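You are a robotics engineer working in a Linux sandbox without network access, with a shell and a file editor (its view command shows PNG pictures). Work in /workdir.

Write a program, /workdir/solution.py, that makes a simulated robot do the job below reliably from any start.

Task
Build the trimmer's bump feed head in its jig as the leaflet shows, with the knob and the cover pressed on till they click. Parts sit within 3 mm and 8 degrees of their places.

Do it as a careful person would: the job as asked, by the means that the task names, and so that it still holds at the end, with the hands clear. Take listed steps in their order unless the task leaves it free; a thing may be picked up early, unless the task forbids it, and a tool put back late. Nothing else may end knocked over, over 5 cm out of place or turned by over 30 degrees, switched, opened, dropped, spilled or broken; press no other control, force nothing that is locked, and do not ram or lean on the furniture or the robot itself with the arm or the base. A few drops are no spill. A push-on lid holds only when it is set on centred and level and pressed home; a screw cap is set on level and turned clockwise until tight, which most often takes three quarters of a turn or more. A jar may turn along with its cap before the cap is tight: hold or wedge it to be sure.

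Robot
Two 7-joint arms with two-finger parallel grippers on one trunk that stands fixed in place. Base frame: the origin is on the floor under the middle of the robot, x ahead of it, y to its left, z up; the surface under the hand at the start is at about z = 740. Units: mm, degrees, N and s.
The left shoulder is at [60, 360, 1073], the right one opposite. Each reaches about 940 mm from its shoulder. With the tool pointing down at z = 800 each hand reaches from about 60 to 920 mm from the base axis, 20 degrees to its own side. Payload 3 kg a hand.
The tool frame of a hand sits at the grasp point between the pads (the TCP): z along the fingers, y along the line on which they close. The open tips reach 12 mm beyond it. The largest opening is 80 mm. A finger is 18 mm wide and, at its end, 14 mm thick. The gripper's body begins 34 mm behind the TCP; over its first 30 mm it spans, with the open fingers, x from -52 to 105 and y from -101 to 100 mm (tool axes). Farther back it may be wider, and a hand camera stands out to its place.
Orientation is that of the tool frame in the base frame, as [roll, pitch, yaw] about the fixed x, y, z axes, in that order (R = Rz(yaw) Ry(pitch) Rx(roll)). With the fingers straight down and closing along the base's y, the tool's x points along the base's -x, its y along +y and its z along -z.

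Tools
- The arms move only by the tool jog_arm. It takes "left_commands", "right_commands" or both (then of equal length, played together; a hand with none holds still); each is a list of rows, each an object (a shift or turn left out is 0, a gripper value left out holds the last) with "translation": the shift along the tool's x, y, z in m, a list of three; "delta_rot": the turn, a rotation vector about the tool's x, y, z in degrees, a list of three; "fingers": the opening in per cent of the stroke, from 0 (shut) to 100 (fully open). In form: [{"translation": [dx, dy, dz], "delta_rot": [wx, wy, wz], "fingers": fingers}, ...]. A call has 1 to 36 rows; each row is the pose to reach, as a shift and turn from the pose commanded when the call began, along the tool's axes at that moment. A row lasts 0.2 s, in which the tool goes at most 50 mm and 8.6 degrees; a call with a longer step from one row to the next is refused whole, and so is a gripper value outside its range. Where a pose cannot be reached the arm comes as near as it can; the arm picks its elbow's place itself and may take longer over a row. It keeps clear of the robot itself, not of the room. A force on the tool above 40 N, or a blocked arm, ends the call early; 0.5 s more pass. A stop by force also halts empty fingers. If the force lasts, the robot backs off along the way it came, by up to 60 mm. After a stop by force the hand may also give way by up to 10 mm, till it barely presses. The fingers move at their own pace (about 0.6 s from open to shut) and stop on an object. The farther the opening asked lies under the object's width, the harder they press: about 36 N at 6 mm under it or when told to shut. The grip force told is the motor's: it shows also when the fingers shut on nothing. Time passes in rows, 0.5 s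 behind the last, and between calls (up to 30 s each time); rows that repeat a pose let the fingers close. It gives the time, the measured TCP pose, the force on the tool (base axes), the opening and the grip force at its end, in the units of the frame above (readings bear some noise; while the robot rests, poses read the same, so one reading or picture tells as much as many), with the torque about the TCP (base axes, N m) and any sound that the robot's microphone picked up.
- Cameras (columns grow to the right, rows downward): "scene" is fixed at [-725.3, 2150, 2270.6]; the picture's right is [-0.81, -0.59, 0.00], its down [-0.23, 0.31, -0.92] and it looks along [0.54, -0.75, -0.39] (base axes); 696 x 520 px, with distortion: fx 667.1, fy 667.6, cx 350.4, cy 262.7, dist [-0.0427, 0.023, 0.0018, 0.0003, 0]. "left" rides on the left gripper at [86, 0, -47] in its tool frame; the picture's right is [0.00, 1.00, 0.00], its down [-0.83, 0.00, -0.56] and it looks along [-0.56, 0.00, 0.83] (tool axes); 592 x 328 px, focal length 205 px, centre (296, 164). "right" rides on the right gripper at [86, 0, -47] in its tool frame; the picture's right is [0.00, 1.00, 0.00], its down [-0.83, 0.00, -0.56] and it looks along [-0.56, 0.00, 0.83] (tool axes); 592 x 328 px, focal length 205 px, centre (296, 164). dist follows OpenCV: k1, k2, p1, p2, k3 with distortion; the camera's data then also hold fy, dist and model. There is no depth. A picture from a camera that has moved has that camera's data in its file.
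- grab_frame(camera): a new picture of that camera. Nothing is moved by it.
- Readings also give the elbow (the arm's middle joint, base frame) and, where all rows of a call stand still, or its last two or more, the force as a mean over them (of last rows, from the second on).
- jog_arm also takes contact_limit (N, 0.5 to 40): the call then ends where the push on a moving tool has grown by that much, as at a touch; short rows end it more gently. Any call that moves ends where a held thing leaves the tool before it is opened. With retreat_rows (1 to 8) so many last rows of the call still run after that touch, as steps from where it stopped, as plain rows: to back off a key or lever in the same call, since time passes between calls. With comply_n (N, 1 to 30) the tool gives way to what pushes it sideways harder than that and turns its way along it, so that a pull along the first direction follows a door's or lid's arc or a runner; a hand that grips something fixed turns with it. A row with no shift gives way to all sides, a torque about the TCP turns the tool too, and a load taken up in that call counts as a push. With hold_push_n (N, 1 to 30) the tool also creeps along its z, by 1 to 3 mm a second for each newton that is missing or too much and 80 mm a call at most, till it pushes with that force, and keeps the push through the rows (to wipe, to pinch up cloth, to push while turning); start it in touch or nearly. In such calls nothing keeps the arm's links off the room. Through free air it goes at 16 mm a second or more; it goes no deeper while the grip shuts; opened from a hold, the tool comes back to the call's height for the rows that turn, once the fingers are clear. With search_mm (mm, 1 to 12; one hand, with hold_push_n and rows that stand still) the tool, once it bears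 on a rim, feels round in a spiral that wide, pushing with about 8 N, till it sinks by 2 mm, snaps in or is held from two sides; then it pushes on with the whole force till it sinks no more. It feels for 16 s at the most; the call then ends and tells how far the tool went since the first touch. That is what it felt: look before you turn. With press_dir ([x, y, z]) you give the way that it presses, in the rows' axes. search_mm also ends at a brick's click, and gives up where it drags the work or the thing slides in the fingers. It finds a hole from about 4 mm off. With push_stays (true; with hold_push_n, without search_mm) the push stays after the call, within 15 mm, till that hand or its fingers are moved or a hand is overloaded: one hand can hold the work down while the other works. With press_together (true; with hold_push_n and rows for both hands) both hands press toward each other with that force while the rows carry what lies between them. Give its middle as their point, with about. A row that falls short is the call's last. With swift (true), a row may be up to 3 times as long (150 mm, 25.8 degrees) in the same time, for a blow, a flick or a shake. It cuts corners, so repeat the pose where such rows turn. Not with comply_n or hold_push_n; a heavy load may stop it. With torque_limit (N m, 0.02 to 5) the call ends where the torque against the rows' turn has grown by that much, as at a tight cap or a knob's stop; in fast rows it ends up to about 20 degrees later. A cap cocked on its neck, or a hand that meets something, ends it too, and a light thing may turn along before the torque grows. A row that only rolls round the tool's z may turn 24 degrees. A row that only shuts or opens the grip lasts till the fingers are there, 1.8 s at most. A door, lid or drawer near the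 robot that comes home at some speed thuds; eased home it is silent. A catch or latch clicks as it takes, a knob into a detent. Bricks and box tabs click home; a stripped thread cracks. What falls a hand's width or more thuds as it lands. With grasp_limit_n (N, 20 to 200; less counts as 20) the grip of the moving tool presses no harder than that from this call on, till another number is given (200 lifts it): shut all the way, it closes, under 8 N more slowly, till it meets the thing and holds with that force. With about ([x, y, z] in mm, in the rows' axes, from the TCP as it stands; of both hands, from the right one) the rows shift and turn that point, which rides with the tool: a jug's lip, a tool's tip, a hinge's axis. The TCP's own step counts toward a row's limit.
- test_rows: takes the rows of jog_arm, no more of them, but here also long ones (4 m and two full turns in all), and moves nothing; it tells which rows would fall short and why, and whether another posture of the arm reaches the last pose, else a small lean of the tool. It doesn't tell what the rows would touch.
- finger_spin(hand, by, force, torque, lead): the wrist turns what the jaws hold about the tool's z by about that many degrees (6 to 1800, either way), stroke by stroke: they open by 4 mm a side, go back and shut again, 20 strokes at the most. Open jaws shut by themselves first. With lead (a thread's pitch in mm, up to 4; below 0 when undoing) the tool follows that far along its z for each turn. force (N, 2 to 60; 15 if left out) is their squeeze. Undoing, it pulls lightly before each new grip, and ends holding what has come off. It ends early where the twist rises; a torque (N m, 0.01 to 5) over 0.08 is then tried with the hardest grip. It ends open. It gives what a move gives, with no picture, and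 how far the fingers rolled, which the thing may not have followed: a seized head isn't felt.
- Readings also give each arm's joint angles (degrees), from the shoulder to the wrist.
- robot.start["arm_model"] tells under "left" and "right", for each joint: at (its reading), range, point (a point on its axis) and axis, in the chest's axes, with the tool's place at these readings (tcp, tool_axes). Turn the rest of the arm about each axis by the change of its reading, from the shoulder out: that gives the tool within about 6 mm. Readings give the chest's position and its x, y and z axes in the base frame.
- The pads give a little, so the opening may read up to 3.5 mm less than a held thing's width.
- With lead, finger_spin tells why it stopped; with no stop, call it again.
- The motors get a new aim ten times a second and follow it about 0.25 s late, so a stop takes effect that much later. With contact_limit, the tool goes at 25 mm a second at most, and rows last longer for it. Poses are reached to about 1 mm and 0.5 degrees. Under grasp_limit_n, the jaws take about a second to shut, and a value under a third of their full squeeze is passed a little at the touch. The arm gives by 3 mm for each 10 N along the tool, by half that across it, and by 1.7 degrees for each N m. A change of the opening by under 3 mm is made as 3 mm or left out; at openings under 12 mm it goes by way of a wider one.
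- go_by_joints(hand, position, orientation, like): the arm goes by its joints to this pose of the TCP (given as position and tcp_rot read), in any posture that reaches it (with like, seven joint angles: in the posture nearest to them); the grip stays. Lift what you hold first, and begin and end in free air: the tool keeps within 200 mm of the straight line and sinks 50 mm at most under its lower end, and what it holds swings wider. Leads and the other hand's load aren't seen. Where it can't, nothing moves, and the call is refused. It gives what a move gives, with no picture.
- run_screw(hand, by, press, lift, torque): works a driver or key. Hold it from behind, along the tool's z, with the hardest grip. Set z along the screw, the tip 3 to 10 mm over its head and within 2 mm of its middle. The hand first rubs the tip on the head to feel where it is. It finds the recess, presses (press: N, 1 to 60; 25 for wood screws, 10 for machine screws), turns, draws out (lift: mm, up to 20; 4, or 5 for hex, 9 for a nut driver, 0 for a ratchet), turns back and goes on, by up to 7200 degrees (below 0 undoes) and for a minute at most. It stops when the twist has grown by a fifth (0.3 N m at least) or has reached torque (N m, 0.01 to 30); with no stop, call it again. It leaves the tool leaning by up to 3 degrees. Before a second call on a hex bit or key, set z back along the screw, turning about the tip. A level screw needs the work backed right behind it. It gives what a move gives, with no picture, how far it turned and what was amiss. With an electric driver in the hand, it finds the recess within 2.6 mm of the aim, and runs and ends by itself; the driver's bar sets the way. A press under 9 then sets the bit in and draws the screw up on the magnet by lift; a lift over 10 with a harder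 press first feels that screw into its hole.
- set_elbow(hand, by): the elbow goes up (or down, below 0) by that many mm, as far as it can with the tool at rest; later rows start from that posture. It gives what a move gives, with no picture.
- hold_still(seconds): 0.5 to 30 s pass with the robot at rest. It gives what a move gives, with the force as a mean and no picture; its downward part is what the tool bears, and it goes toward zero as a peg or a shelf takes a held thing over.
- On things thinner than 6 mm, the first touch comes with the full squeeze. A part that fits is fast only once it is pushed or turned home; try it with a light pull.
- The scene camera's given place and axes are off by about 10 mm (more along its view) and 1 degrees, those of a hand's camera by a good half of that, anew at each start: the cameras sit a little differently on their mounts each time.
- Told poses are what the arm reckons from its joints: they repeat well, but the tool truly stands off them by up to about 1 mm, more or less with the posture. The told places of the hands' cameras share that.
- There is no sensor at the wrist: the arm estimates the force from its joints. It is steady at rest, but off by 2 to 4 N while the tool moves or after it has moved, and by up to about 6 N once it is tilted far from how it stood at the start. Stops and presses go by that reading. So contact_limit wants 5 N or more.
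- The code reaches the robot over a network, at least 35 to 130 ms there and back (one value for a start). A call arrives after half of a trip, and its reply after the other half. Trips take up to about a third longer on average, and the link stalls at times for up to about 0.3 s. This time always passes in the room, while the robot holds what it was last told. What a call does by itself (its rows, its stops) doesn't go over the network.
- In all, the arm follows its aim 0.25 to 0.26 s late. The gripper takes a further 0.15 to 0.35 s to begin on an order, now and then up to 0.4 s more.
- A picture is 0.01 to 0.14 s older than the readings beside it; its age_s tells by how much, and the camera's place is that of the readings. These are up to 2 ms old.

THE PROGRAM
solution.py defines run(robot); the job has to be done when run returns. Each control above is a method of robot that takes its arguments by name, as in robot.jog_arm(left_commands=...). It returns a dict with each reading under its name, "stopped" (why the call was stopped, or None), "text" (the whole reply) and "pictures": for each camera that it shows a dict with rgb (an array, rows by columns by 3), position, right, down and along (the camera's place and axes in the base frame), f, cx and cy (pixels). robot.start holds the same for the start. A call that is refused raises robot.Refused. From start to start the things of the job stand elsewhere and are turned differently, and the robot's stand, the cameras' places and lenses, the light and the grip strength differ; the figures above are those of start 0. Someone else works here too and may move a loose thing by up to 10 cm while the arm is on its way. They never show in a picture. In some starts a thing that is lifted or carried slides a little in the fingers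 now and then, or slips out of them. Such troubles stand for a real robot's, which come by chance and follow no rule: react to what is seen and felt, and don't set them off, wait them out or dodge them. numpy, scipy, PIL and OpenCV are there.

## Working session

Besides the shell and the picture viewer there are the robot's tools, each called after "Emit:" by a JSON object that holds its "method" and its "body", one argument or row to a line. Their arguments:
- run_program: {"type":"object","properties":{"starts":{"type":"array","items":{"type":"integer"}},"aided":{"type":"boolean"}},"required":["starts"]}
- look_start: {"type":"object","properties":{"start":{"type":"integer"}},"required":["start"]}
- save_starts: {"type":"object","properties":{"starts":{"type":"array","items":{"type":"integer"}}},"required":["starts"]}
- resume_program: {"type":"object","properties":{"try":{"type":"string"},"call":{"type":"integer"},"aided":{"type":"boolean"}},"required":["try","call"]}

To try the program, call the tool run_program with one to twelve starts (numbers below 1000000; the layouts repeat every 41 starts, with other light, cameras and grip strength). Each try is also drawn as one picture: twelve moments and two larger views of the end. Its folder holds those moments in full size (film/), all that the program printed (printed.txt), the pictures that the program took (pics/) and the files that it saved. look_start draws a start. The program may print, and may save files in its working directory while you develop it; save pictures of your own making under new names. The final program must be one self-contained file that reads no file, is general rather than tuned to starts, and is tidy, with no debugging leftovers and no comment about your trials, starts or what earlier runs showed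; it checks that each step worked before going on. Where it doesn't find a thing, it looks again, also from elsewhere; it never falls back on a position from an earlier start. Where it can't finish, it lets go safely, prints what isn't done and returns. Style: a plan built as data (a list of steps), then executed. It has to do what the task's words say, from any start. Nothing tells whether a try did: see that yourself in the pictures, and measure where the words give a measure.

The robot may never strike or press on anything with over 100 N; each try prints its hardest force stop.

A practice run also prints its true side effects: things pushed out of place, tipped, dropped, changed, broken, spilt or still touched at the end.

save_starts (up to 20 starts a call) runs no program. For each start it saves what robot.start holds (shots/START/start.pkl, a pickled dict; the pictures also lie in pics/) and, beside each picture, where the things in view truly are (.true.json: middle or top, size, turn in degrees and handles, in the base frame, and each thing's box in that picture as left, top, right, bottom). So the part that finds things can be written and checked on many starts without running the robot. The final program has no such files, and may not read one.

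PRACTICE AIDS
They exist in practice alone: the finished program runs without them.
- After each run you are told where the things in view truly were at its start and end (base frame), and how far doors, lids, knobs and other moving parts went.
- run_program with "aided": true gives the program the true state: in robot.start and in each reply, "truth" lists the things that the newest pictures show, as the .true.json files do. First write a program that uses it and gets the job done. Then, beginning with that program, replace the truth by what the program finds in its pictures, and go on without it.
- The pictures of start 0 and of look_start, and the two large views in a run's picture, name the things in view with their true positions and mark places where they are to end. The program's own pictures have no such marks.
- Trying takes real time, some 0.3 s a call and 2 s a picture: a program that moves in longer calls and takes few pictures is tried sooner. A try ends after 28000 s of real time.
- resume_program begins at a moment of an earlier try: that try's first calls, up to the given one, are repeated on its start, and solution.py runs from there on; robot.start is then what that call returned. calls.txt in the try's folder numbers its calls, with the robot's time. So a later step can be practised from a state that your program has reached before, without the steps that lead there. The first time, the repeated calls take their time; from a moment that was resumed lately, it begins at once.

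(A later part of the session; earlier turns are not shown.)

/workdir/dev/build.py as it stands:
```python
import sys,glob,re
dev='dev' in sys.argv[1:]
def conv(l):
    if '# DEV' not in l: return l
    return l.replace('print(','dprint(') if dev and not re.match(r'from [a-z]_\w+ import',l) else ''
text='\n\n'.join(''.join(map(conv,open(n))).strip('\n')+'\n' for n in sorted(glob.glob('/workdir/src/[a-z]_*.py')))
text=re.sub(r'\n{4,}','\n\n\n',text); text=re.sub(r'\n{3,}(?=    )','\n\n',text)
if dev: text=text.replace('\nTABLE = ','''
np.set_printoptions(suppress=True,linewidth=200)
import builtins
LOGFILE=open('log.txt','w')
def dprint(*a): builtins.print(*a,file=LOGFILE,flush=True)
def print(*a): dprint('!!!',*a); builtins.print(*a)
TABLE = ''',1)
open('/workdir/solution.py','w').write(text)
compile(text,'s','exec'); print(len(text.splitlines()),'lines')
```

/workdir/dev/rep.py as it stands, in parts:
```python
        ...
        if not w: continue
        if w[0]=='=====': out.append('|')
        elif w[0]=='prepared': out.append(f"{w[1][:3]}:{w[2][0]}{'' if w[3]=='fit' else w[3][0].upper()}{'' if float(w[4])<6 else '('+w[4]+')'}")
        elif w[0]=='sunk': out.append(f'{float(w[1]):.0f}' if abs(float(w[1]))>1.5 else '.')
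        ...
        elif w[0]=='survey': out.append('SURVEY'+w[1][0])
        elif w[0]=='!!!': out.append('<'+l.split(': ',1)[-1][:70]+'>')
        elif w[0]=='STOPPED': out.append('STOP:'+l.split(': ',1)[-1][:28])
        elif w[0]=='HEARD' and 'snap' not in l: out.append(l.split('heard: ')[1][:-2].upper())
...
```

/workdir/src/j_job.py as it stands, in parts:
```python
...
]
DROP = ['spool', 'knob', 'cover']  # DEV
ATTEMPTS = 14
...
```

```bash
cd /workdir; python3 dev/rep.py 031 | cut -c1-900; for s in 67 28; do sed -n '/put the spool/,$p' runs/031_start$s/log.txt | grep -E "DROP|landed|searched|survey|prepared|HEARD.*thud" | cut -c1-160; echo; done
```

```text
28 (28) | bol:l . | eye:lS(16.2) eye:l . | eye:l . | spr:l . P1.5 | spo:l <the spool is not in the fingers.> SURVEYF SURVEYT spo:r . | kno:r <the knob is not in the fingers.> SURVEYF SURVEYT kno:r . c | cov:r <the cover is not in the fingers.> SURVEYF SURVEYT cov:r 3 c [771 t1312] end
67 (26) | bol:l . | eye:r 2 | eye:l 17 19 . | spr:l . | spo:l <the spool is no longer where it was.> spo:l STOP:the held thing left the tool <the left arm did not get where it was sent: stopped (left hand): the h> spo:l <the spool is not in the fingers.> SURVEYF SURVEYT spo:l . | kno:r <the knob is not in the fingers.> SURVEYF SURVEYT kno:l 6 F -4 c | cov:r <the cover is not in the fingers.> SURVEYF SURVEYT cov:l 2 c [852 t1384] end
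[197 t342] prepared spool left fit 1.0 tool [ 180.   -0. -165.] TRUE-est [-26.8  50.6  -0.6] yaw 33.0 tilt 0 (est yaw 0.1 tilt 0.4)
[244 t418] prepared spool left fit 1.0 tool [180.  -0.  45.] TRUE-est [-1.9  0.4 -1. ] yaw 33.0 tilt 0 (est yaw 0.0 tilt 0.2)
[293 t495] prepared spool left fit 1.1 tool [180.  16. 180.] TRUE-est [-1.5  0.1 -0.1] yaw 48.0 tilt 16 (est yaw -0.0 tilt 16.3)
[303 t512] TEST DROP [18.90161109  2.23962917]
[307 t516] landed TRUE-est [16.1  4.2 24. ] yaw -13.0 tilt 3 (est yaw -60.3 tilt 0.0)
[339 t559] survey False
[379 t625] survey True
   searched spool 0.53 [714.1  32.2 816.5] 3
[452 t750] prepared spool left fit 1.0 tool [-179.    2. -150.] TRUE-est [-1.   0.6 -0.9] yaw -13.0 tilt 3 (est yaw 0.0 tilt 2.7)
[480 t793] prepared knob right fit 1.0 tool [-180.    0.   -0.] TRUE-est [ 0.4 -0.3 -0.9] yaw 13.0 tilt 0 (est yaw -0.0 tilt 0.3)
[489 t808] TEST DROP [11.16201122  8.253122  ]
[493 t812] landed TRUE-est [13.4 21.   7.5] yaw 23.0 tilt 28 (est yaw 20.2 tilt 0.0)
[532 t868] survey False
[568 t928] survey True
   searched knob 0.47 [708.7  50.1 816.9] 28
[643 t1052] prepared knob left fit 1.0 tool [ 177.  -28. -105.] TRUE-est [-0.7  0.8 -0.3] yaw 23.0 tilt 28 (est yaw -3.1 tilt 28.2)
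[674 t1105] prepared cover right fit 1.6 tool [-180.    0. -165.] TRUE-est [ 0.4 -0.3 -1.3] yaw -90.0 tilt 0 (est yaw -0.0 tilt 0.1)
[684 t1124] TEST DROP [1.51808914 9.41859008]
[688 t1128] landed TRUE-est [ 0.4 -0.   1.6] yaw 90.0 tilt 0 (est yaw -179.8 tilt 0.0)
[726 t1181] survey False
[759 t1228] survey True
   searched cover 0.48 [696.3  29.2 800.2] 0
[829 t1340] prepared cover left fit 1.3 tool [-180.    0. -180.] TRUE-est [-1.2  0.9 -0.1] yaw 90.0 tilt 0 (est yaw 0.1 tilt 0.2)

[196 t348] prepared spool left fit 1.0 tool [ 180.    0. -135.] TRUE-est [ 0.6 -1.1  0.8] yaw -90.0 tilt 0 (est yaw -0.0 tilt 0.2)
[206 t368] TEST DROP [13.29942472 16.09315248]
[210 t372] landed TRUE-est [ 2.9 15.  25.5] yaw 83.0 tilt 3 (est yaw 179.7 tilt 0.0)
[243 t420] survey False
[274 t470] survey True
   searched spool 0.55 [646.2 -52.7 815.5] 3
[359 t635] prepared spool right fit 1.1 tool [179.  -3. 105.] TRUE-est [ 0.  -0.1 -0.6] yaw 83.0 tilt 3 (est yaw 0.0 tilt 3.1)
[384 t680] prepared knob right fit 3.4 tool [ 159.   -3. -161.] TRUE-est [-0.4 -0.9 -0.3] yaw 28.0 tilt 22 (est yaw 1.9 tilt 21.9)
[394 t698] TEST DROP [ 0.31552509 -2.88130665]
[398 t702] landed TRUE-est [ 4.  -4.4  8.9] yaw 171.0 tilt 24 (est yaw 140.0 tilt 0.0)
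[438 t761] survey False
[474 t817] survey True
   searched knob 0.52 [647.4 -72.4 816.5] 24
[558 t954] prepared knob right fit 1.3 tool [178.  23. -61.] TRUE-est [ 0.7 -0.6  0.5] yaw 171.0 tilt 24 (est yaw 1.9 tilt 23.1)
[584 t1002] prepared cover right fit 1.8 tool [-180.   -8.  104.] TRUE-est [-0.2 -0.6 -1.4] yaw -167.0 tilt 8 (est yaw 103.6 tilt 8.3)
[593 t1019] TEST DROP [-17.62030922   5.82048504]
[597 t1023] landed TRUE-est [-22.4   6.1  15. ] yaw -92.0 tilt 27 (est yaw -179.8 tilt 0.0)
[635 t1077] survey False
[670 t1129] survey True
   searched cover 0.46 [623.2 -63.2 812.4] 27
[749 t1268] prepared cover right fit 1.4 tool [-178.  -27.  -16.] TRUE-est [-0.3  0.3 -0.9] yaw -92.0 tilt 27 (est yaw 1.0 tilt 26.7)
```

```bash
cd /workdir/dev && sed -i "s/^DROP = \['spool', 'knob', 'cover'\]  # DEV/DROP = []  # DEV/" ../src/j_job.py && python3 - <<'E'
s=open('rep.py').read()
s=s.replace("        if w[0]=='=====': out.append('|')\n","""        if w[0]=='prepared': kind=w[1]
        m=re.search(r'TRUE-est \\[(.*?)\\] yaw (\\S+) tilt (\\S+) \\(est yaw (\\S+)',l)
        if w[0]=='pressed' and m:
            off=[float(x) for x in m[1].split()]; dy=(float(m[2])+90-float(m[4])+90)%180-90; tl=float(m[3])%180; tl=min(tl,180-tl)
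            if max(map(abs,off))>2.8 or tl>4 or kind in('cover','eyelet') and abs(dy)>4: out.append(f'**BAD{off},{dy:.0f},{tl:.0f}**')
        if w[0]=='=====': out.append('|')
""")
s=s.replace("l.split(': ',1)[-1][:70]","l.split(': ',1)[-1][:44]").replace("l.split(': ',1)[-1][:28]","l.split(': ',1)[-1][4:18]")
open('rep.py','w').write(s)
E
cd .. && python3 dev/rep.py 030 && python3 dev/build.py dev
```

```text
1001 (17) | bol:r . | eye:rS(15.2) eye:rS(10.6) eye:rS(8.6) eye:r . | eye:l . | spr:r . | spo:l . | kno:r . c | cov:r 2 c **BAD[-0.1, 0.7, 0.4],49,0** [327 t560] end
1982 lines
```

Emit:
{"method": "run_program", "body": {
  "starts": [2009,2010,2011,2012,2013,2014,2015,2016,2017,2018,2019,2020],
  "aided": true
}}

```text
start 2009: the program ran to its end; ended at 644 s after 345 calls; force stops 1, the hardest at 50 N; side effects: none; picture: runs/032_start2009/film.png
truly, at the start (base frame, mm): arbor bolt middle [630.0, -133.0, 770.0], turned -96.0 degrees; line eyelet middle [747.0, -113.0, 763.0], turned 8.0 degrees; line eyelet middle [583.0, 160.0, 749.0], turned -136.0 degrees; bump spring middle [606.0, 242.0, 752.0], turned -147.0 degrees; wound line spool middle [576.0, 13.0, 758.0], turned 118.0 degrees; bump knob middle [632.0, -232.0, 767.0], turned -151.0 degrees; trimmer head cover middle [745.0, -200.0, 769.0], turned -90.0 degrees; trimmer head housing middle [695.0, -20.0, 776.0], turned -90.0 degrees; trimmer head kit board middle [715.0, -20.0, 758.0], turned -90.0 degrees; orange t-shirt middle [684.0, -422.0, 777.0], its own corners (two of the hem, then the upper outer ends) [[612.0, -421.0, 741.0], [683.0, -408.0, 742.0], [736.0, -511.0, 741.0], [635.0, -348.0, 742.0]], the middle of its top edge [773.0, -433.0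, 745.0], 18% lying open; bump feed head leaflet middle [980.0, -12.0, 873.0], turned -83.0 degrees
truly, at the end (base frame, mm): line eyelet middle [693.0, 25.0, 789.0], turned 90.0 degrees; line eyelet middle [692.0, -63.0, 789.0], turned 90.0 degrees; wound line spool middle [694.0, -19.0, 792.0], turned -98.0 degrees; bump knob middle [694.0, -19.0, 809.0], turned 155.0 degrees; trimmer head cover middle [693.0, -19.0, 799.0], turned -90.0 degrees; orange t-shirt middle [684.0, -422.0, 777.0], its own corners (two of the hem, then the upper outer ends) [[612.0, -421.0, 741.0], [683.0, -408.0, 742.0], [736.0, -511.0, 741.0], [635.0, -348.0, 742.0]], the middle of its top edge [773.0, -433.0, 745.0], 18% lying open
To put an eyelet into the right slot, it tries again: the left arm did not get where it was sent: stopped (left hand): the held thing left the tool; the commanded pose is now the measured one.

start 2010: the program ran to its end; ended at 605 s after 330 calls; force stops 0; side effects: none; picture: runs/032_start2010/film.png
truly, at the start (base frame, mm): arbor bolt middle [647.0, 53.0, 746.0], turned 178.0 degrees; line eyelet middle [773.0, -74.0, 763.0], turned -125.0 degrees; line eyelet middle [765.0, 137.0, 763.0], turned 90.0 degrees; bump spring middle [628.0, -30.0, 753.0], turned 173.0 degrees; wound line spool middle [813.0, 286.0, 768.0], turned -111.0 degrees; bump knob middle [689.0, -108.0, 767.0], turned 78.0 degrees; trimmer head cover middle [795.0, -150.0, 769.0], turned -90.0 degrees; trimmer head housing middle [745.0, 30.0, 776.0], turned -90.0 degrees; orange t-shirt middle [734.0, -372.0, 777.0], its own corners (two of the hem, then the upper outer ends) [[663.0, -371.0, 741.0], [733.0, -358.0, 742.0], [786.0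, -461.0, 741.0], [685.0, -297.0, 742.0]], the middle of its top edge [823.0, -383.0, 745.0], 18% lying open; trimmer head kit board middle [765.0, 30.0, 758.0], turned -90.0 degrees
truly, at the end (base frame, mm): line eyelet middle [746.0, -14.0, 789.0], turned 90.0 degrees; line eyelet middle [745.0, 74.0, 789.0], turned 90.0 degrees; bump spring middle [746.0, 31.0, 783.0], turned -9.0 degrees; wound line spool middle [746.0, 31.0, 792.0], turned -110.0 degrees; bump knob middle [746.0, 31.0, 809.0], turned -142.0 degrees; trimmer head cover middle [745.0, 30.0, 799.0], turned 90.0 degrees; orange t-shirt middle [734.0, -372.0, 777.0], its own corners (two of the hem, then the upper outer ends) [[663.0, -371.0, 741.0], [733.0, -358.0, 742.0], [786.0, -461.0, 741.0], [685.0, -297.0, 742.0]], the middle of its top edge [823.0, -383.0, 745.0], 18% lying open
To put the bolt into its socket, it tries again: the bolt is no longer where it was.

start 2011: the program ran to its end; ended at 483 s after 277 calls; force stops 0; side effects: none; picture: runs/032_start2011/film.png
truly, at the start (base frame, mm): arbor bolt middle [802.0, -120.0, 770.0], turned -169.0 degrees; line eyelet middle [655.0, -38.0, 749.0], turned -80.0 degrees; line eyelet middle [738.0, 155.0, 763.0], turned 71.0 degrees; bump spring middle [894.0, 126.0, 752.0], turned 94.0 degrees; wound line spool middle [634.0, 151.0, 766.0], turned 6.0 degrees; bump knob middle [643.0, -167.0, 761.0], turned -40.0 degrees; trimmer head cover middle [795.0, -200.0, 769.0], turned -90.0 degrees; orange t-shirt middle [734.0, -422.0, 777.0], its own corners (two of the hem, then the upper outer ends) [[662.0, -421.0, 741.0], [733.0, -408.0, 742.0], [786.0, -511.0, 741.0], [685.0, -348.0, 742.0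]], the middle of its top edge [823.0, -433.0, 745.0], 18% lying open; trimmer head housing middle [745.0, -20.0, 776.0], turned -90.0 degrees; trimmer head kit board middle [765.0, -20.0, 758.0], turned -90.0 degrees
truly, at the end (base frame, mm): line eyelet middle [745.0, 24.0, 789.0], turned -90.0 degrees; line eyelet middle [745.0, -64.0, 789.0], turned -90.0 degrees; wound line spool middle [746.0, -20.0, 792.0], turned 107.0 degrees; bump knob middle [746.0, -20.0, 809.0], turned 140.0 degrees; trimmer head cover middle [745.0, -20.0, 799.0], turned -90.0 degrees; orange t-shirt middle [734.0, -422.0, 777.0], its own corners (two of the hem, then the upper outer ends) [[662.0, -421.0, 741.0], [733.0, -408.0, 742.0], [786.0, -511.0, 741.0], [685.0, -348.0, 742.0]], the middle of its top edge [823.0, -433.0, 745.0], 18% lying open

start 2012: the program ran to its end; ended at 642 s after 381 calls; force stops 0; side effects: none; picture: runs/032_start2012/film.png
truly, at the start (base frame, mm): arbor bolt middle [779.0, 132.0, 756.0], turned -47.0 degrees; line eyelet middle [662.0, 169.0, 763.0], turned 111.0 degrees; line eyelet middle [751.0, 84.0, 763.0], turned -170.0 degrees; bump spring middle [526.0, -43.0, 753.0], turned -174.0 degrees; wound line spool middle [516.0, 122.0, 758.0], turned -137.0 degrees; bump knob middle [590.0, -281.0, 767.0], turned -127.0 degrees; trimmer head cover middle [695.0, -250.0, 769.0], turned -90.0 degrees; orange t-shirt middle [634.0, -472.0, 777.0], its own corners (two of the hem, then the upper outer ends) [[563.0, -471.0, 741.0], [633.0, -458.0, 742.0], [686.0, -561.0, 741.0], [585.0, -397.0, 742.0]], the middle of its top edge [723.0, -483.0, 745.0], 18% lying open; trimmer head housing middle [645.0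, -70.0, 776.0], turned -90.0 degrees; trimmer head kit board middle [665.0, -70.0, 758.0], turned -90.0 degrees; bump feed head leaflet middle [904.0, -47.0, 873.0], turned -90.0 degrees
truly, at the end (base frame, mm): line eyelet middle [645.0, -114.0, 789.0], turned -90.0 degrees; line eyelet middle [646.0, -26.0, 789.0], turned 90.0 degrees; bump spring middle [646.0, -70.0, 783.0], turned 113.0 degrees; wound line spool middle [646.0, -70.0, 792.0], turned 23.0 degrees; bump knob middle [646.0, -70.0, 809.0], turned -88.0 degrees; trimmer head cover middle [645.0, -70.0, 799.0], turned 90.0 degrees; orange t-shirt middle [634.0, -472.0, 777.0], its own corners (two of the hem, then the upper outer ends) [[563.0, -471.0, 741.0], [633.0, -458.0, 742.0], [686.0, -561.0, 741.0], [585.0, -397.0, 742.0]], the middle of its top edge [723.0, -483.0, 745.0], 18% lying open; trimmer head housing middle [645.0, -70.0, 776.0], turned -90.0 degrees; trimmer head kit board middle [665.0, -70.0, 758.0], turned -90.0 degrees
To put an eyelet into the right slot, it tries again: the left arm did not get where it was sent: stopped (left hand): the held thing left the tool; the commanded pose is now the measured one.
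To put the spool in, it tries again: the left arm did not get where it was sent: stopped (left hand): the held thing left the tool; the commanded pose is now the measured one.

start 2013: the program ran to its end; ended at 667 s after 382 calls; force stops 0; side effects: none; picture: runs/032_start2013/film.png
truly, at the start (base frame, mm): arbor bolt middle [789.0, 15.0, 756.0], turned 79.0 degrees; line eyelet middle [665.0, -172.0, 763.0], turned -69.0 degrees; line eyelet middle [540.0, -157.0, 763.0], turned -162.0 degrees; bump spring middle [718.0, 109.0, 767.0], turned -8.0 degrees; wound line spool middle [600.0, -210.0, 772.0], turned 90.0 degrees; bump knob middle [758.0, -238.0, 761.0], turned -51.0 degrees; trimmer head cover middle [573.0, 219.0, 756.0], turned -84.0 degrees; orange t-shirt middle [665.0, 372.0, 777.0], its own corners (two of the hem, then the upper outer ends) [[737.0, 371.0, 741.0], [667.0, 358.0, 742.0], [614.0, 461.0, 741.0], [715.0, 298.0, 742.0]], the middle of its top edge [577.0, 383.0, 745.0], 18% lying open; bump feed head leaflet middle [362.0, -29.0, 873.0], turned 97.0 degrees; trimmer head housing middle [655.0, -30.0, 776.0], turned 90.0 degrees; trimmer head kit board middle [635.0, -30.0, 758.0], turned 90.0 degrees
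truly, at the end (base frame, mm): line eyelet middle [655.0, 15.0, 789.0], turned 90.0 degrees; line eyelet middle [655.0, -73.0, 789.0], turned 90.0 degrees; wound line spool middle [656.0, -29.0, 792.0], turned 126.0 degrees; bump knob middle [656.0, -29.0, 809.0], turned 120.0 degrees; trimmer head cover middle [655.0, -30.0, 799.0], turned 89.0 degrees; orange t-shirt middle [665.0, 372.0, 777.0], its own corners (two of the hem, then the upper outer ends) [[737.0, 371.0, 741.0], [667.0, 358.0, 742.0], [614.0, 461.0, 741.0], [715.0, 298.0, 742.0]], the middle of its top edge [577.0, 383.0, 745.0], 18% lying open
To put an eyelet into the left slot, it tries again: stopped in row 4 (right hand): the held thing left the tool; the commanded pose is now the measured one.
To press the knob on, it tries again: the knob is no longer where it was.

start 2014: the program ran to its end; ended at 565 s after 323 calls; force stops 0; side effects: none; picture: runs/032_start2014/film.png
truly, at the start (base frame, mm): arbor bolt middle [691.0, -203.0, 770.0], turned -38.0 degrees; line eyelet middle [542.0, -158.0, 744.0], turned 150.0 degrees; line eyelet middle [576.0, 137.0, 763.0], turned 46.0 degrees; bump spring middle [804.0, 64.0, 752.0], turned -99.0 degrees; wound line spool middle [746.0, 186.0, 768.0], turned 7.0 degrees; bump knob middle [526.0, 15.0, 753.0], turned 84.0 degrees; trimmer head cover middle [715.0, -325.0, 755.0], turned -89.0 degrees; trimmer head housing middle [645.0, -70.0, 776.0], turned -90.0 degrees; trimmer head kit board middle [665.0, -70.0, 758.0], turned -90.0 degrees; orange t-shirt middle [634.0, -472.0, 777.0], its own corners (two of the hem, then the upper outer ends) [[562.0, -471.0, 741.0], [633.0, -458.0, 742.0], [686.0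, -561.0, 741.0], [585.0, -398.0, 742.0]], the middle of its top edge [723.0, -483.0, 745.0], 18% lying open; bump feed head leaflet middle [933.0, -67.0, 873.0], turned -85.0 degrees
truly, at the end (base frame, mm): line eyelet middle [645.0, -26.0, 789.0], turned -90.0 degrees; line eyelet middle [645.0, -114.0, 789.0], turned 90.0 degrees; wound line spool middle [645.0, -70.0, 792.0], turned -33.0 degrees; bump knob middle [645.0, -70.0, 809.0], turned 124.0 degrees; trimmer head cover middle [645.0, -70.0, 799.0], turned -90.0 degrees; orange t-shirt middle [634.0, -472.0, 777.0], its own corners (two of the hem, then the upper outer ends) [[562.0, -471.0, 741.0], [633.0, -458.0, 742.0], [686.0, -561.0, 741.0], [585.0, -398.0, 742.0]], the middle of its top edge [723.0, -483.0, 745.0], 18% lying open; trimmer head housing middle [645.0, -70.0, 776.0], turned -90.0 degrees; trimmer head kit board middle [665.0, -70.0, 758.0], turned -90.0 degrees

start 2015: the program ran to its end; ended at 478 s after 279 calls; force stops 0; side effects: none; picture: runs/032_start2015/film.png
truly, at the start (base frame, mm): arbor bolt middle [563.0, 64.0, 756.0], turned 149.0 degrees; line eyelet middle [656.0, -1.0, 763.0], turned -165.0 degrees; line eyelet middle [596.0, 43.0, 749.0], turned 158.0 degrees; bump spring middle [569.0, -164.0, 753.0], turned 135.0 degrees; wound line spool middle [750.0, 110.0, 772.0], turned -90.0 degrees; bump knob middle [665.0, -175.0, 767.0], turned -90.0 degrees; trimmer head cover middle [745.0, -250.0, 769.0], turned -90.0 degrees; orange t-shirt middle [684.0, -472.0, 777.0], its own corners (two of the hem, then the upper outer ends) [[613.0, -471.0, 741.0], [683.0, -458.0, 742.0], [736.0, -561.0, 741.0], [635.0, -397.0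, 742.0]], the middle of its top edge [773.0, -483.0, 745.0], 18% lying open; trimmer head housing middle [695.0, -70.0, 776.0], turned -90.0 degrees; trimmer head kit board middle [715.0, -70.0, 758.0], turned -90.0 degrees
truly, at the end (base frame, mm): line eyelet middle [695.0, -114.0, 789.0], turned -90.0 degrees; wound line spool middle [696.0, -69.0, 792.0], turned -109.0 degrees; bump knob middle [696.0, -69.0, 809.0], turned 152.0 degrees; trimmer head cover middle [695.0, -70.0, 799.0], turned -90.0 degrees; orange t-shirt middle [684.0, -472.0, 777.0], its own corners (two of the hem, then the upper outer ends) [[613.0, -471.0, 741.0], [683.0, -458.0, 742.0], [736.0, -561.0, 741.0], [635.0, -397.0, 742.0]], the middle of its top edge [773.0, -483.0, 745.0], 18% lying open; trimmer head housing middle [695.0, -70.0, 776.0], turned -90.0 degrees

start 2016: the program ran to its end; ended at 440 s after 257 calls; force stops 0; side effects: none; picture: runs/032_start2016/film.png
truly, at the start (base frame, mm): arbor bolt middle [780.0, -170.0, 770.0], turned -132.0 degrees; line eyelet middle [861.0, -127.0, 763.0], turned -121.0 degrees; line eyelet middle [623.0, -169.0, 749.0], turned -112.0 degrees; bump spring middle [618.0, -124.0, 753.0], turned -156.0 degrees; wound line spool middle [841.0, 187.0, 768.0], turned -5.0 degrees; bump knob middle [833.0, -298.0, 767.0], turned -85.0 degrees; trimmer head cover middle [720.0, -269.0, 763.0], turned 6.0 degrees; orange t-shirt middle [734.0, -472.0, 777.0], its own corners (two of the hem, then the upper outer ends) [[662.0, -471.0, 741.0], [733.0, -458.0, 742.0], [786.0, -561.0, 741.0], [685.0, -398.0, 742.0]], the middle of its top edge [823.0, -483.0, 745.0], 18% lying open; trimmer head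 housing middle [745.0, -70.0, 776.0], turned -90.0 degrees; trimmer head kit board middle [765.0, -70.0, 758.0], turned -90.0 degrees
truly, at the end (base frame, mm): line eyelet middle [745.0, -26.0, 789.0], turned -90.0 degrees; line eyelet middle [745.0, -114.0, 789.0], turned 91.0 degrees; wound line spool middle [745.0, -70.0, 792.0], turned -46.0 degrees; bump knob middle [745.0, -70.0, 809.0], turned -86.0 degrees; trimmer head cover middle [745.0, -70.0, 799.0], turned 90.0 degrees; orange t-shirt middle [734.0, -472.0, 777.0], its own corners (two of the hem, then the upper outer ends) [[662.0, -471.0, 741.0], [733.0, -458.0, 742.0], [786.0, -561.0, 741.0], [685.0, -398.0, 742.0]], the middle of its top edge [823.0, -483.0, 745.0], 18% lying open; trimmer head housing middle [745.0, -70.0, 776.0], turned -90.0 degrees

start 2017: the program ran to its end; ended at 1179 s after 604 calls; force stops 0; side effects: none; picture: runs/032_start2017/film.png
truly, at the start (base frame, mm): arbor bolt middle [582.0, -159.0, 760.0], turned -134.0 degrees; line eyelet middle [552.0, 30.0, 749.0], turned -88.0 degrees; line eyelet middle [571.0, -52.0, 763.0], turned -132.0 degrees; bump spring middle [512.0, 140.0, 753.0], turned -35.0 degrees; wound line spool middle [690.0, 183.0, 769.0], turned -43.0 degrees; bump knob middle [753.0, -132.0, 767.0], turned -84.0 degrees; trimmer head cover middle [573.0, -247.0, 760.0], turned 93.0 degrees; orange t-shirt middle [634.0, -472.0, 777.0], its own corners (two of the hem, then the upper outer ends) [[562.0, -471.0, 741.0], [633.0, -458.0, 742.0], [686.0, -561.0, 741.0], [585.0, -398.0, 742.0]], the middle of its top edge [723.0, -483.0, 745.0], 18% lying open; trimmer head housing middle [645.0, -70.0,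 776.0], turned -90.0 degrees; trimmer head kit board middle [665.0, -70.0, 758.0], turned -90.0 degrees
truly, at the end (base frame, mm): line eyelet middle [646.0, -115.0, 789.0], turned -90.0 degrees; line eyelet middle [645.0, -27.0, 789.0], turned -90.0 degrees; bump spring middle [646.0, -71.0, 783.0], turned -38.0 degrees; wound line spool middle [646.0, -71.0, 792.0], turned 95.0 degrees; bump knob middle [646.0, -71.0, 809.0], turned -64.0 degrees; trimmer head cover middle [645.0, -70.0, 799.0], turned 90.0 degrees; orange t-shirt middle [634.0, -472.0, 777.0], its own corners (two of the hem, then the upper outer ends) [[562.0, -471.0, 741.0], [633.0, -458.0, 742.0], [686.0, -561.0, 741.0], [585.0, -398.0, 742.0]], the middle of its top edge [723.0, -483.0, 745.0], 18% lying open; trimmer head housing middle [645.0, -70.0, 776.0], turned -90.0 degrees; trimmer head kit board middle [665.0, -70.0, 758.0], turned -90.0 degrees
To put the bolt into its socket, it tries again: the bolt is not in the fingers.
To put the bolt into its socket, it tries again: the bolt is not in the fingers.
To put the bolt into its socket, it tries again: the bolt is not in the fingers.
To put the bolt into its socket, it tries again: the bolt is not in the fingers.
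To put the bolt into its socket, it tries again: the bolt is not in the fingers.

start 2018: the program ran to its end; ended at 472 s after 273 calls; force stops 0; side effects: none; picture: runs/032_start2018/film.png
truly, at the start (base frame, mm): arbor bolt middle [687.0, -183.0, 770.0], turned 176.0 degrees; line eyelet middle [801.0, 66.0, 749.0], turned 90.0 degrees; line eyelet middle [674.0, 10.0, 763.0], turned 47.0 degrees; bump spring middle [746.0, -237.0, 767.0], turned -13.0 degrees; wound line spool middle [534.0, 168.0, 766.0], turned 112.0 degrees; bump knob middle [546.0, 13.0, 762.0], turned 179.0 degrees; trimmer head cover middle [627.0, -301.0, 760.0], turned -39.0 degrees; orange t-shirt middle [634.0, -472.0, 777.0], its own corners (two of the hem, then the upper outer ends) [[563.0, -471.0, 741.0], [633.0, -458.0, 742.0], [686.0, -561.0, 741.0], [585.0, -397.0, 742.0]], the middle of its top edge [723.0, -483.0, 745.0], 18% lying open; trimmer head housing middle [645.0, -70.0, 776.0], turned -90.0 degrees; trimmer head kit board middle [665.0, -70.0, 758.0], turned -90.0 degrees; bump feed head leaflet middle [911.0, -56.0, 873.0], turned -88.0 degrees
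truly, at the end (base frame, mm): line eyelet middle [645.0, -114.0, 789.0], turned 90.0 degrees; line eyelet middle [646.0, -26.0, 789.0], turned -90.0 degrees; wound line spool middle [646.0, -70.0, 792.0], turned -48.0 degrees; bump knob middle [646.0, -70.0, 809.0], turned -140.0 degrees; trimmer head cover middle [645.0, -70.0, 799.0], turned 89.0 degrees; orange t-shirt middle [634.0, -472.0, 777.0], its own corners (two of the hem, then the upper outer ends) [[563.0, -471.0, 741.0], [633.0, -458.0, 742.0], [686.0, -561.0, 741.0], [585.0, -397.0, 742.0]], the middle of its top edge [723.0, -483.0, 745.0], 18% lying open; trimmer head housing middle [645.0, -70.0, 776.0], turned -90.0 degrees; trimmer head kit board middle [665.0, -70.0, 758.0], turned -90.0 degrees

start 2019: the program ran to its end; ended at 31 s after 29 calls; force stops 0; side effects: none; picture: runs/032_start2019/film.png
truly, at the start (base frame, mm): arbor bolt middle [644.0, -204.0, 746.0], turned -177.0 degrees; line eyelet middle [753.0, 51.0, 763.0], turned -109.0 degrees; line eyelet middle [643.0, 43.0, 744.0], turned -146.0 degrees; bump spring middle [838.0, -271.0, 767.0], turned -2.0 degrees; wound line spool middle [803.0, 160.0, 772.0], turned -127.0 degrees; bump knob middle [633.0, -24.0, 753.0], turned -80.0 degrees; trimmer head cover middle [756.0, -321.0, 754.0], turned 90.0 degrees; trimmer head housing middle [745.0, -70.0, 776.0], turned -90.0 degrees; trimmer head kit board middle [765.0, -70.0, 758.0], turned -90.0 degrees
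truly, at the end (base frame, mm): arbor bolt middle [644.0, -204.0, 746.0], turned -177.0 degrees; line eyelet middle [753.0, 51.0, 763.0], turned -109.0 degrees; line eyelet middle [643.0, 43.0, 744.0], turned -146.0 degrees; bump spring middle [838.0, -271.0, 767.0], turned -2.0 degrees; wound line spool middle [803.0, 160.0, 772.0], turned -127.0 degrees; bump knob middle [633.0, -24.0, 753.0], turned -80.0 degrees; trimmer head cover middle [756.0, -321.0, 754.0], turned 90.0 degrees
To put the bolt into its socket, it tries again: the right arm has no room.
To put the bolt into its socket, it tries again: the right arm has no room.
To put the bolt into its socket, it tries again: the right arm has no room.
To put the bolt into its socket, it tries again: the right arm has no room.
To put the bolt into its socket, it tries again: the right arm has no room.
To put the bolt into its socket, it tries again: the right arm has no room.
To put the bolt into its socket, it tries again: the right arm has no room.
To put the bolt into its socket, it tries again: the right arm has no room.
To put the bolt into its socket, it tries again: the right arm has no room.
To put the bolt into its socket, it tries again: the right arm has no room.
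To put the bolt into its socket, it tries again: the right arm has no room.
To put the bolt into its socket, it tries again: the right arm has no room.
To put the bolt into its socket, it tries again: the right arm has no room.
To put the bolt into its socket, it tries again: the right arm has no room.
Stopped: it did not work in any attempt. Not done: put the bolt into its socket; put an eyelet into the left slot; put an eyelet into the right slot; put the spring over the boss; put the spool in; press the knob on; press the cover on.

start 2020: the program ran to its end; ended at 691 s after 393 calls; force stops 1, the hardest at 40 N; side effects: none; picture: runs/032_start2020/film.png
truly, at the start (base frame, mm): arbor bolt middle [641.0, -178.0, 770.0], turned -62.0 degrees; line eyelet middle [841.0, 92.0, 744.0], turned -92.0 degrees; line eyelet middle [691.0, 88.0, 763.0], turned 167.0 degrees; bump spring middle [653.0, 213.0, 752.0], turned -9.0 degrees; wound line spool middle [750.0, 110.0, 772.0], turned -90.0 degrees; bump knob middle [596.0, 36.0, 761.0], turned -27.0 degrees; trimmer head cover middle [775.0, -188.0, 763.0], turned -74.0 degrees; orange t-shirt middle [684.0, -472.0, 777.0], its own corners (two of the hem, then the upper outer ends) [[612.0, -471.0, 741.0], [683.0, -458.0, 742.0], [736.0, -561.0, 741.0], [635.0, -398.0, 742.0]], the middle of its top edge [773.0, -483.0, 745.0], 18% lying open; trimmer head housing middle [695.0, -70.0, 776.0], turned -90.0 degrees; trimmer head kit board middle [715.0, -70.0, 758.0], turned -90.0 degrees
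truly, at the end (base frame, mm): line eyelet middle [695.0, -26.0, 789.0], turned 91.0 degrees; line eyelet middle [695.0, -114.0, 789.0], turned 91.0 degrees; wound line spool middle [695.0, -71.0, 792.0], turned -90.0 degrees; bump knob middle [695.0, -71.0, 809.0], turned -131.0 degrees; trimmer head cover middle [695.0, -70.0, 799.0], turned -89.0 degrees; orange t-shirt middle [684.0, -472.0, 777.0], its own corners (two of the hem, then the upper outer ends) [[612.0, -471.0, 741.0], [683.0, -458.0, 742.0], [736.0, -561.0, 741.0], [635.0, -398.0, 742.0]], the middle of its top edge [773.0, -483.0, 745.0], 18% lying open; trimmer head housing middle [695.0, -70.0, 776.0], turned -89.0 degrees
To press the knob on, it tries again: the knob is no longer where it was.
```

```bash
cd /workdir && python3 dev/rep.py 032 2>&1 | tail -80; ls runs | tail -15; wc -l src/*
```

```text
2009 (0) | bol:r 4 F . | eye:r . | eye:l STOP:held thing lef <the left arm did not get where it was sent: > eye:l 18 . | spr:lS(9.5) spr:l 9 F . **BAD[-3.1, 2.7, 0.1],61,0** | spo:l 20 F . | kno:r . NOCLICK-0.4 | cov:r 3 STOP:force on the t c [345 t644] end
2010 (1) | bol:lS(8.1) <the bolt is no longer where it was.> bol:lS(8.4) bol:l . | eye:l . | eye:r . | spr:l . | spo:l . | kno:r . c | cov:r 2 c [330 t605] end
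2011 (2) | bol:r . | eye:r . | eye:l . | spr:lS(12.4) spr:l . | spo:l . | kno:r . c | cov:r 2 c [277 t483] end
2012 (3) | bol:l . | eye:lS eye:l . | eye:l STOP:held thing lef <the left arm did not get where it was sent: > eye:l . | spr:r . | spo:l STOP:held thing lef <the left arm did not get where it was sent: > spo:l . | kno:r . c | cov:r 3 c [381 t642] end
2013 (4) | bol:l . | eye:r STOP:held thing lef <stopped in row 4 (right hand): the held thin> eye:rS(6.1) eye:r . | eye:r . | spr:l 8 F . | spo:r . | kno:r <the knob is no longer where it was.> kno:r . c | cov:l 3 c [382 t668] end
2014 (5) | bol:r . | eye:rS(13.1) eye:r . | eye:l . | spr:lS(13.3) spr:l . | spo:l . | kno:l . NOCLICK-0.9 | cov:rS(6.1) cov:r 2 c [323 t565] end
2015 (6) | bol:l . | eye:l . | eye:lS(7.7) eye:l 18 . | spr:r . | spo:l . | kno:r . c | cov:r 2 c [279 t478] end
2016 (7) | bol:r . | eye:r(6.0) . | eye:r . | spr:r . | spo:l . | kno:r . c | cov:r 3 c P1.6 [257 t440] end
2017 (8) | bol:rS(16.8) <the bolt is not in the fingers.> bol:rS(16.9) <the bolt is not in the fingers.> bol:rS(16.8) <the bolt is not in the fingers.> bol:rS(16.8) <the bolt is not in the fingers.> bol:rS(16.8) <the bolt is not in the fingers.> SURVEYF bol:rS(16.0) bol:rS(7.8) bol:r . | eye:r . | eye:lS(10.2) eye:l . | spr:l . | spo:l . | kno:r . c | cov:r 3 c [604 t1179] end
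2018 (9) | bol:r 5 F 2 | eye:l . | eye:l 3 | spr:r . | spo:l 4 F . **BAD[-0.4, 3.3, 0.6],22,0** | kno:l . NOCLICK-0.9 **BAD[3.8, -0.1, 0.4],89,1** | cov:r 2 c [273 t472] end
2019 (10) | <the right arm has no room.> <the right arm has no room.> <the right arm has no room.> <the right arm has no room.> <the right arm has no room.> <the right arm has no room.> <the right arm has no room.> <the right arm has no room.> <the right arm has no room.> <the right arm has no room.> <the right arm has no room.> <the right arm has no room.> <the right arm has no room.> <the right arm has no room.> <it did not work in any attempt. Not done: pu> [29 t31] end
2020 (11) | bol:r . STOP:force on the t | eye:lS(21.7) eye:lS(11.7) eye:lS(9.9) eye:l 17 . | eye:l 2 | spr:lS(8.5) spr:l . P1.5 | spo:l . P1.7 | kno:l <the knob is no longer where it was.> kno:l . c P2.1 | cov:r 3 c [393 t691] end
030_start1001
031_start28
031_start67
032_start2009
032_start2010
032_start2011
032_start2012
032_start2013
032_start2014
032_start2015
032_start2016
032_start2017
032_start2018
032_start2019
032_start2020
   174 src/a_geometry.py
   256 src/b_motion.py
   192 src/c_vision.py
    38 src/d_models.py
    93 src/e_metal.py
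   122 src/f_finding.py
   206 src/g_parts.py
   317 src/h_bench.py
   223 src/i_grips.py
   363 src/j_job.py
  1984 total
```

```bash
cd /workdir && cat runs/032_start2019/log.txt | head -80; cat runs/032_start2019/printed.txt | tail -30
```

```text
[0 t0] ===== put the bolt into its socket
!!! To put the bolt into its socket, it tries again: the right arm has no room.
!!! To put the bolt into its socket, it tries again: the right arm has no room.
!!! To put the bolt into its socket, it tries again: the right arm has no room.
!!! To put the bolt into its socket, it tries again: the right arm has no room.
!!! To put the bolt into its socket, it tries again: the right arm has no room.
!!! To put the bolt into its socket, it tries again: the right arm has no room.
!!! To put the bolt into its socket, it tries again: the right arm has no room.
!!! To put the bolt into its socket, it tries again: the right arm has no room.
!!! To put the bolt into its socket, it tries again: the right arm has no room.
!!! To put the bolt into its socket, it tries again: the right arm has no room.
!!! To put the bolt into its socket, it tries again: the right arm has no room.
!!! To put the bolt into its socket, it tries again: the right arm has no room.
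!!! To put the bolt into its socket, it tries again: the right arm has no room.
!!! To put the bolt into its socket, it tries again: the right arm has no room.
!!! Stopped: it did not work in any attempt. Not done: put the bolt into its socket; put an eyelet into the left slot; put an eyelet into the right slot; put the spring over the boss; put the spool in; press the knob on; press the cover on.
[29 t31] end
To put the bolt into its socket, it tries again: the right arm has no room.
To put the bolt into its socket, it tries again: the right arm has no room.
To put the bolt into its socket, it tries again: the right arm has no room.
To put the bolt into its socket, it tries again: the right arm has no room.
To put the bolt into its socket, it tries again: the right arm has no room.
To put the bolt into its socket, it tries again: the right arm has no room.
To put the bolt into its socket, it tries again: the right arm has no room.
To put the bolt into its socket, it tries again: the right arm has no room.
To put the bolt into its socket, it tries again: the right arm has no room.
To put the bolt into its socket, it tries again: the right arm has no room.
To put the bolt into its socket, it tries again: the right arm has no room.
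To put the bolt into its socket, it tries again: the right arm has no room.
To put the bolt into its socket, it tries again: the right arm has no room.
To put the bolt into its socket, it tries again: the right arm has no room.
Stopped: it did not work in any attempt. Not done: put the bolt into its socket; put an eyelet into the left slot; put an eyelet into the right slot; put the spring over the boss; put the spool in; press the knob on; press the cover on.
```

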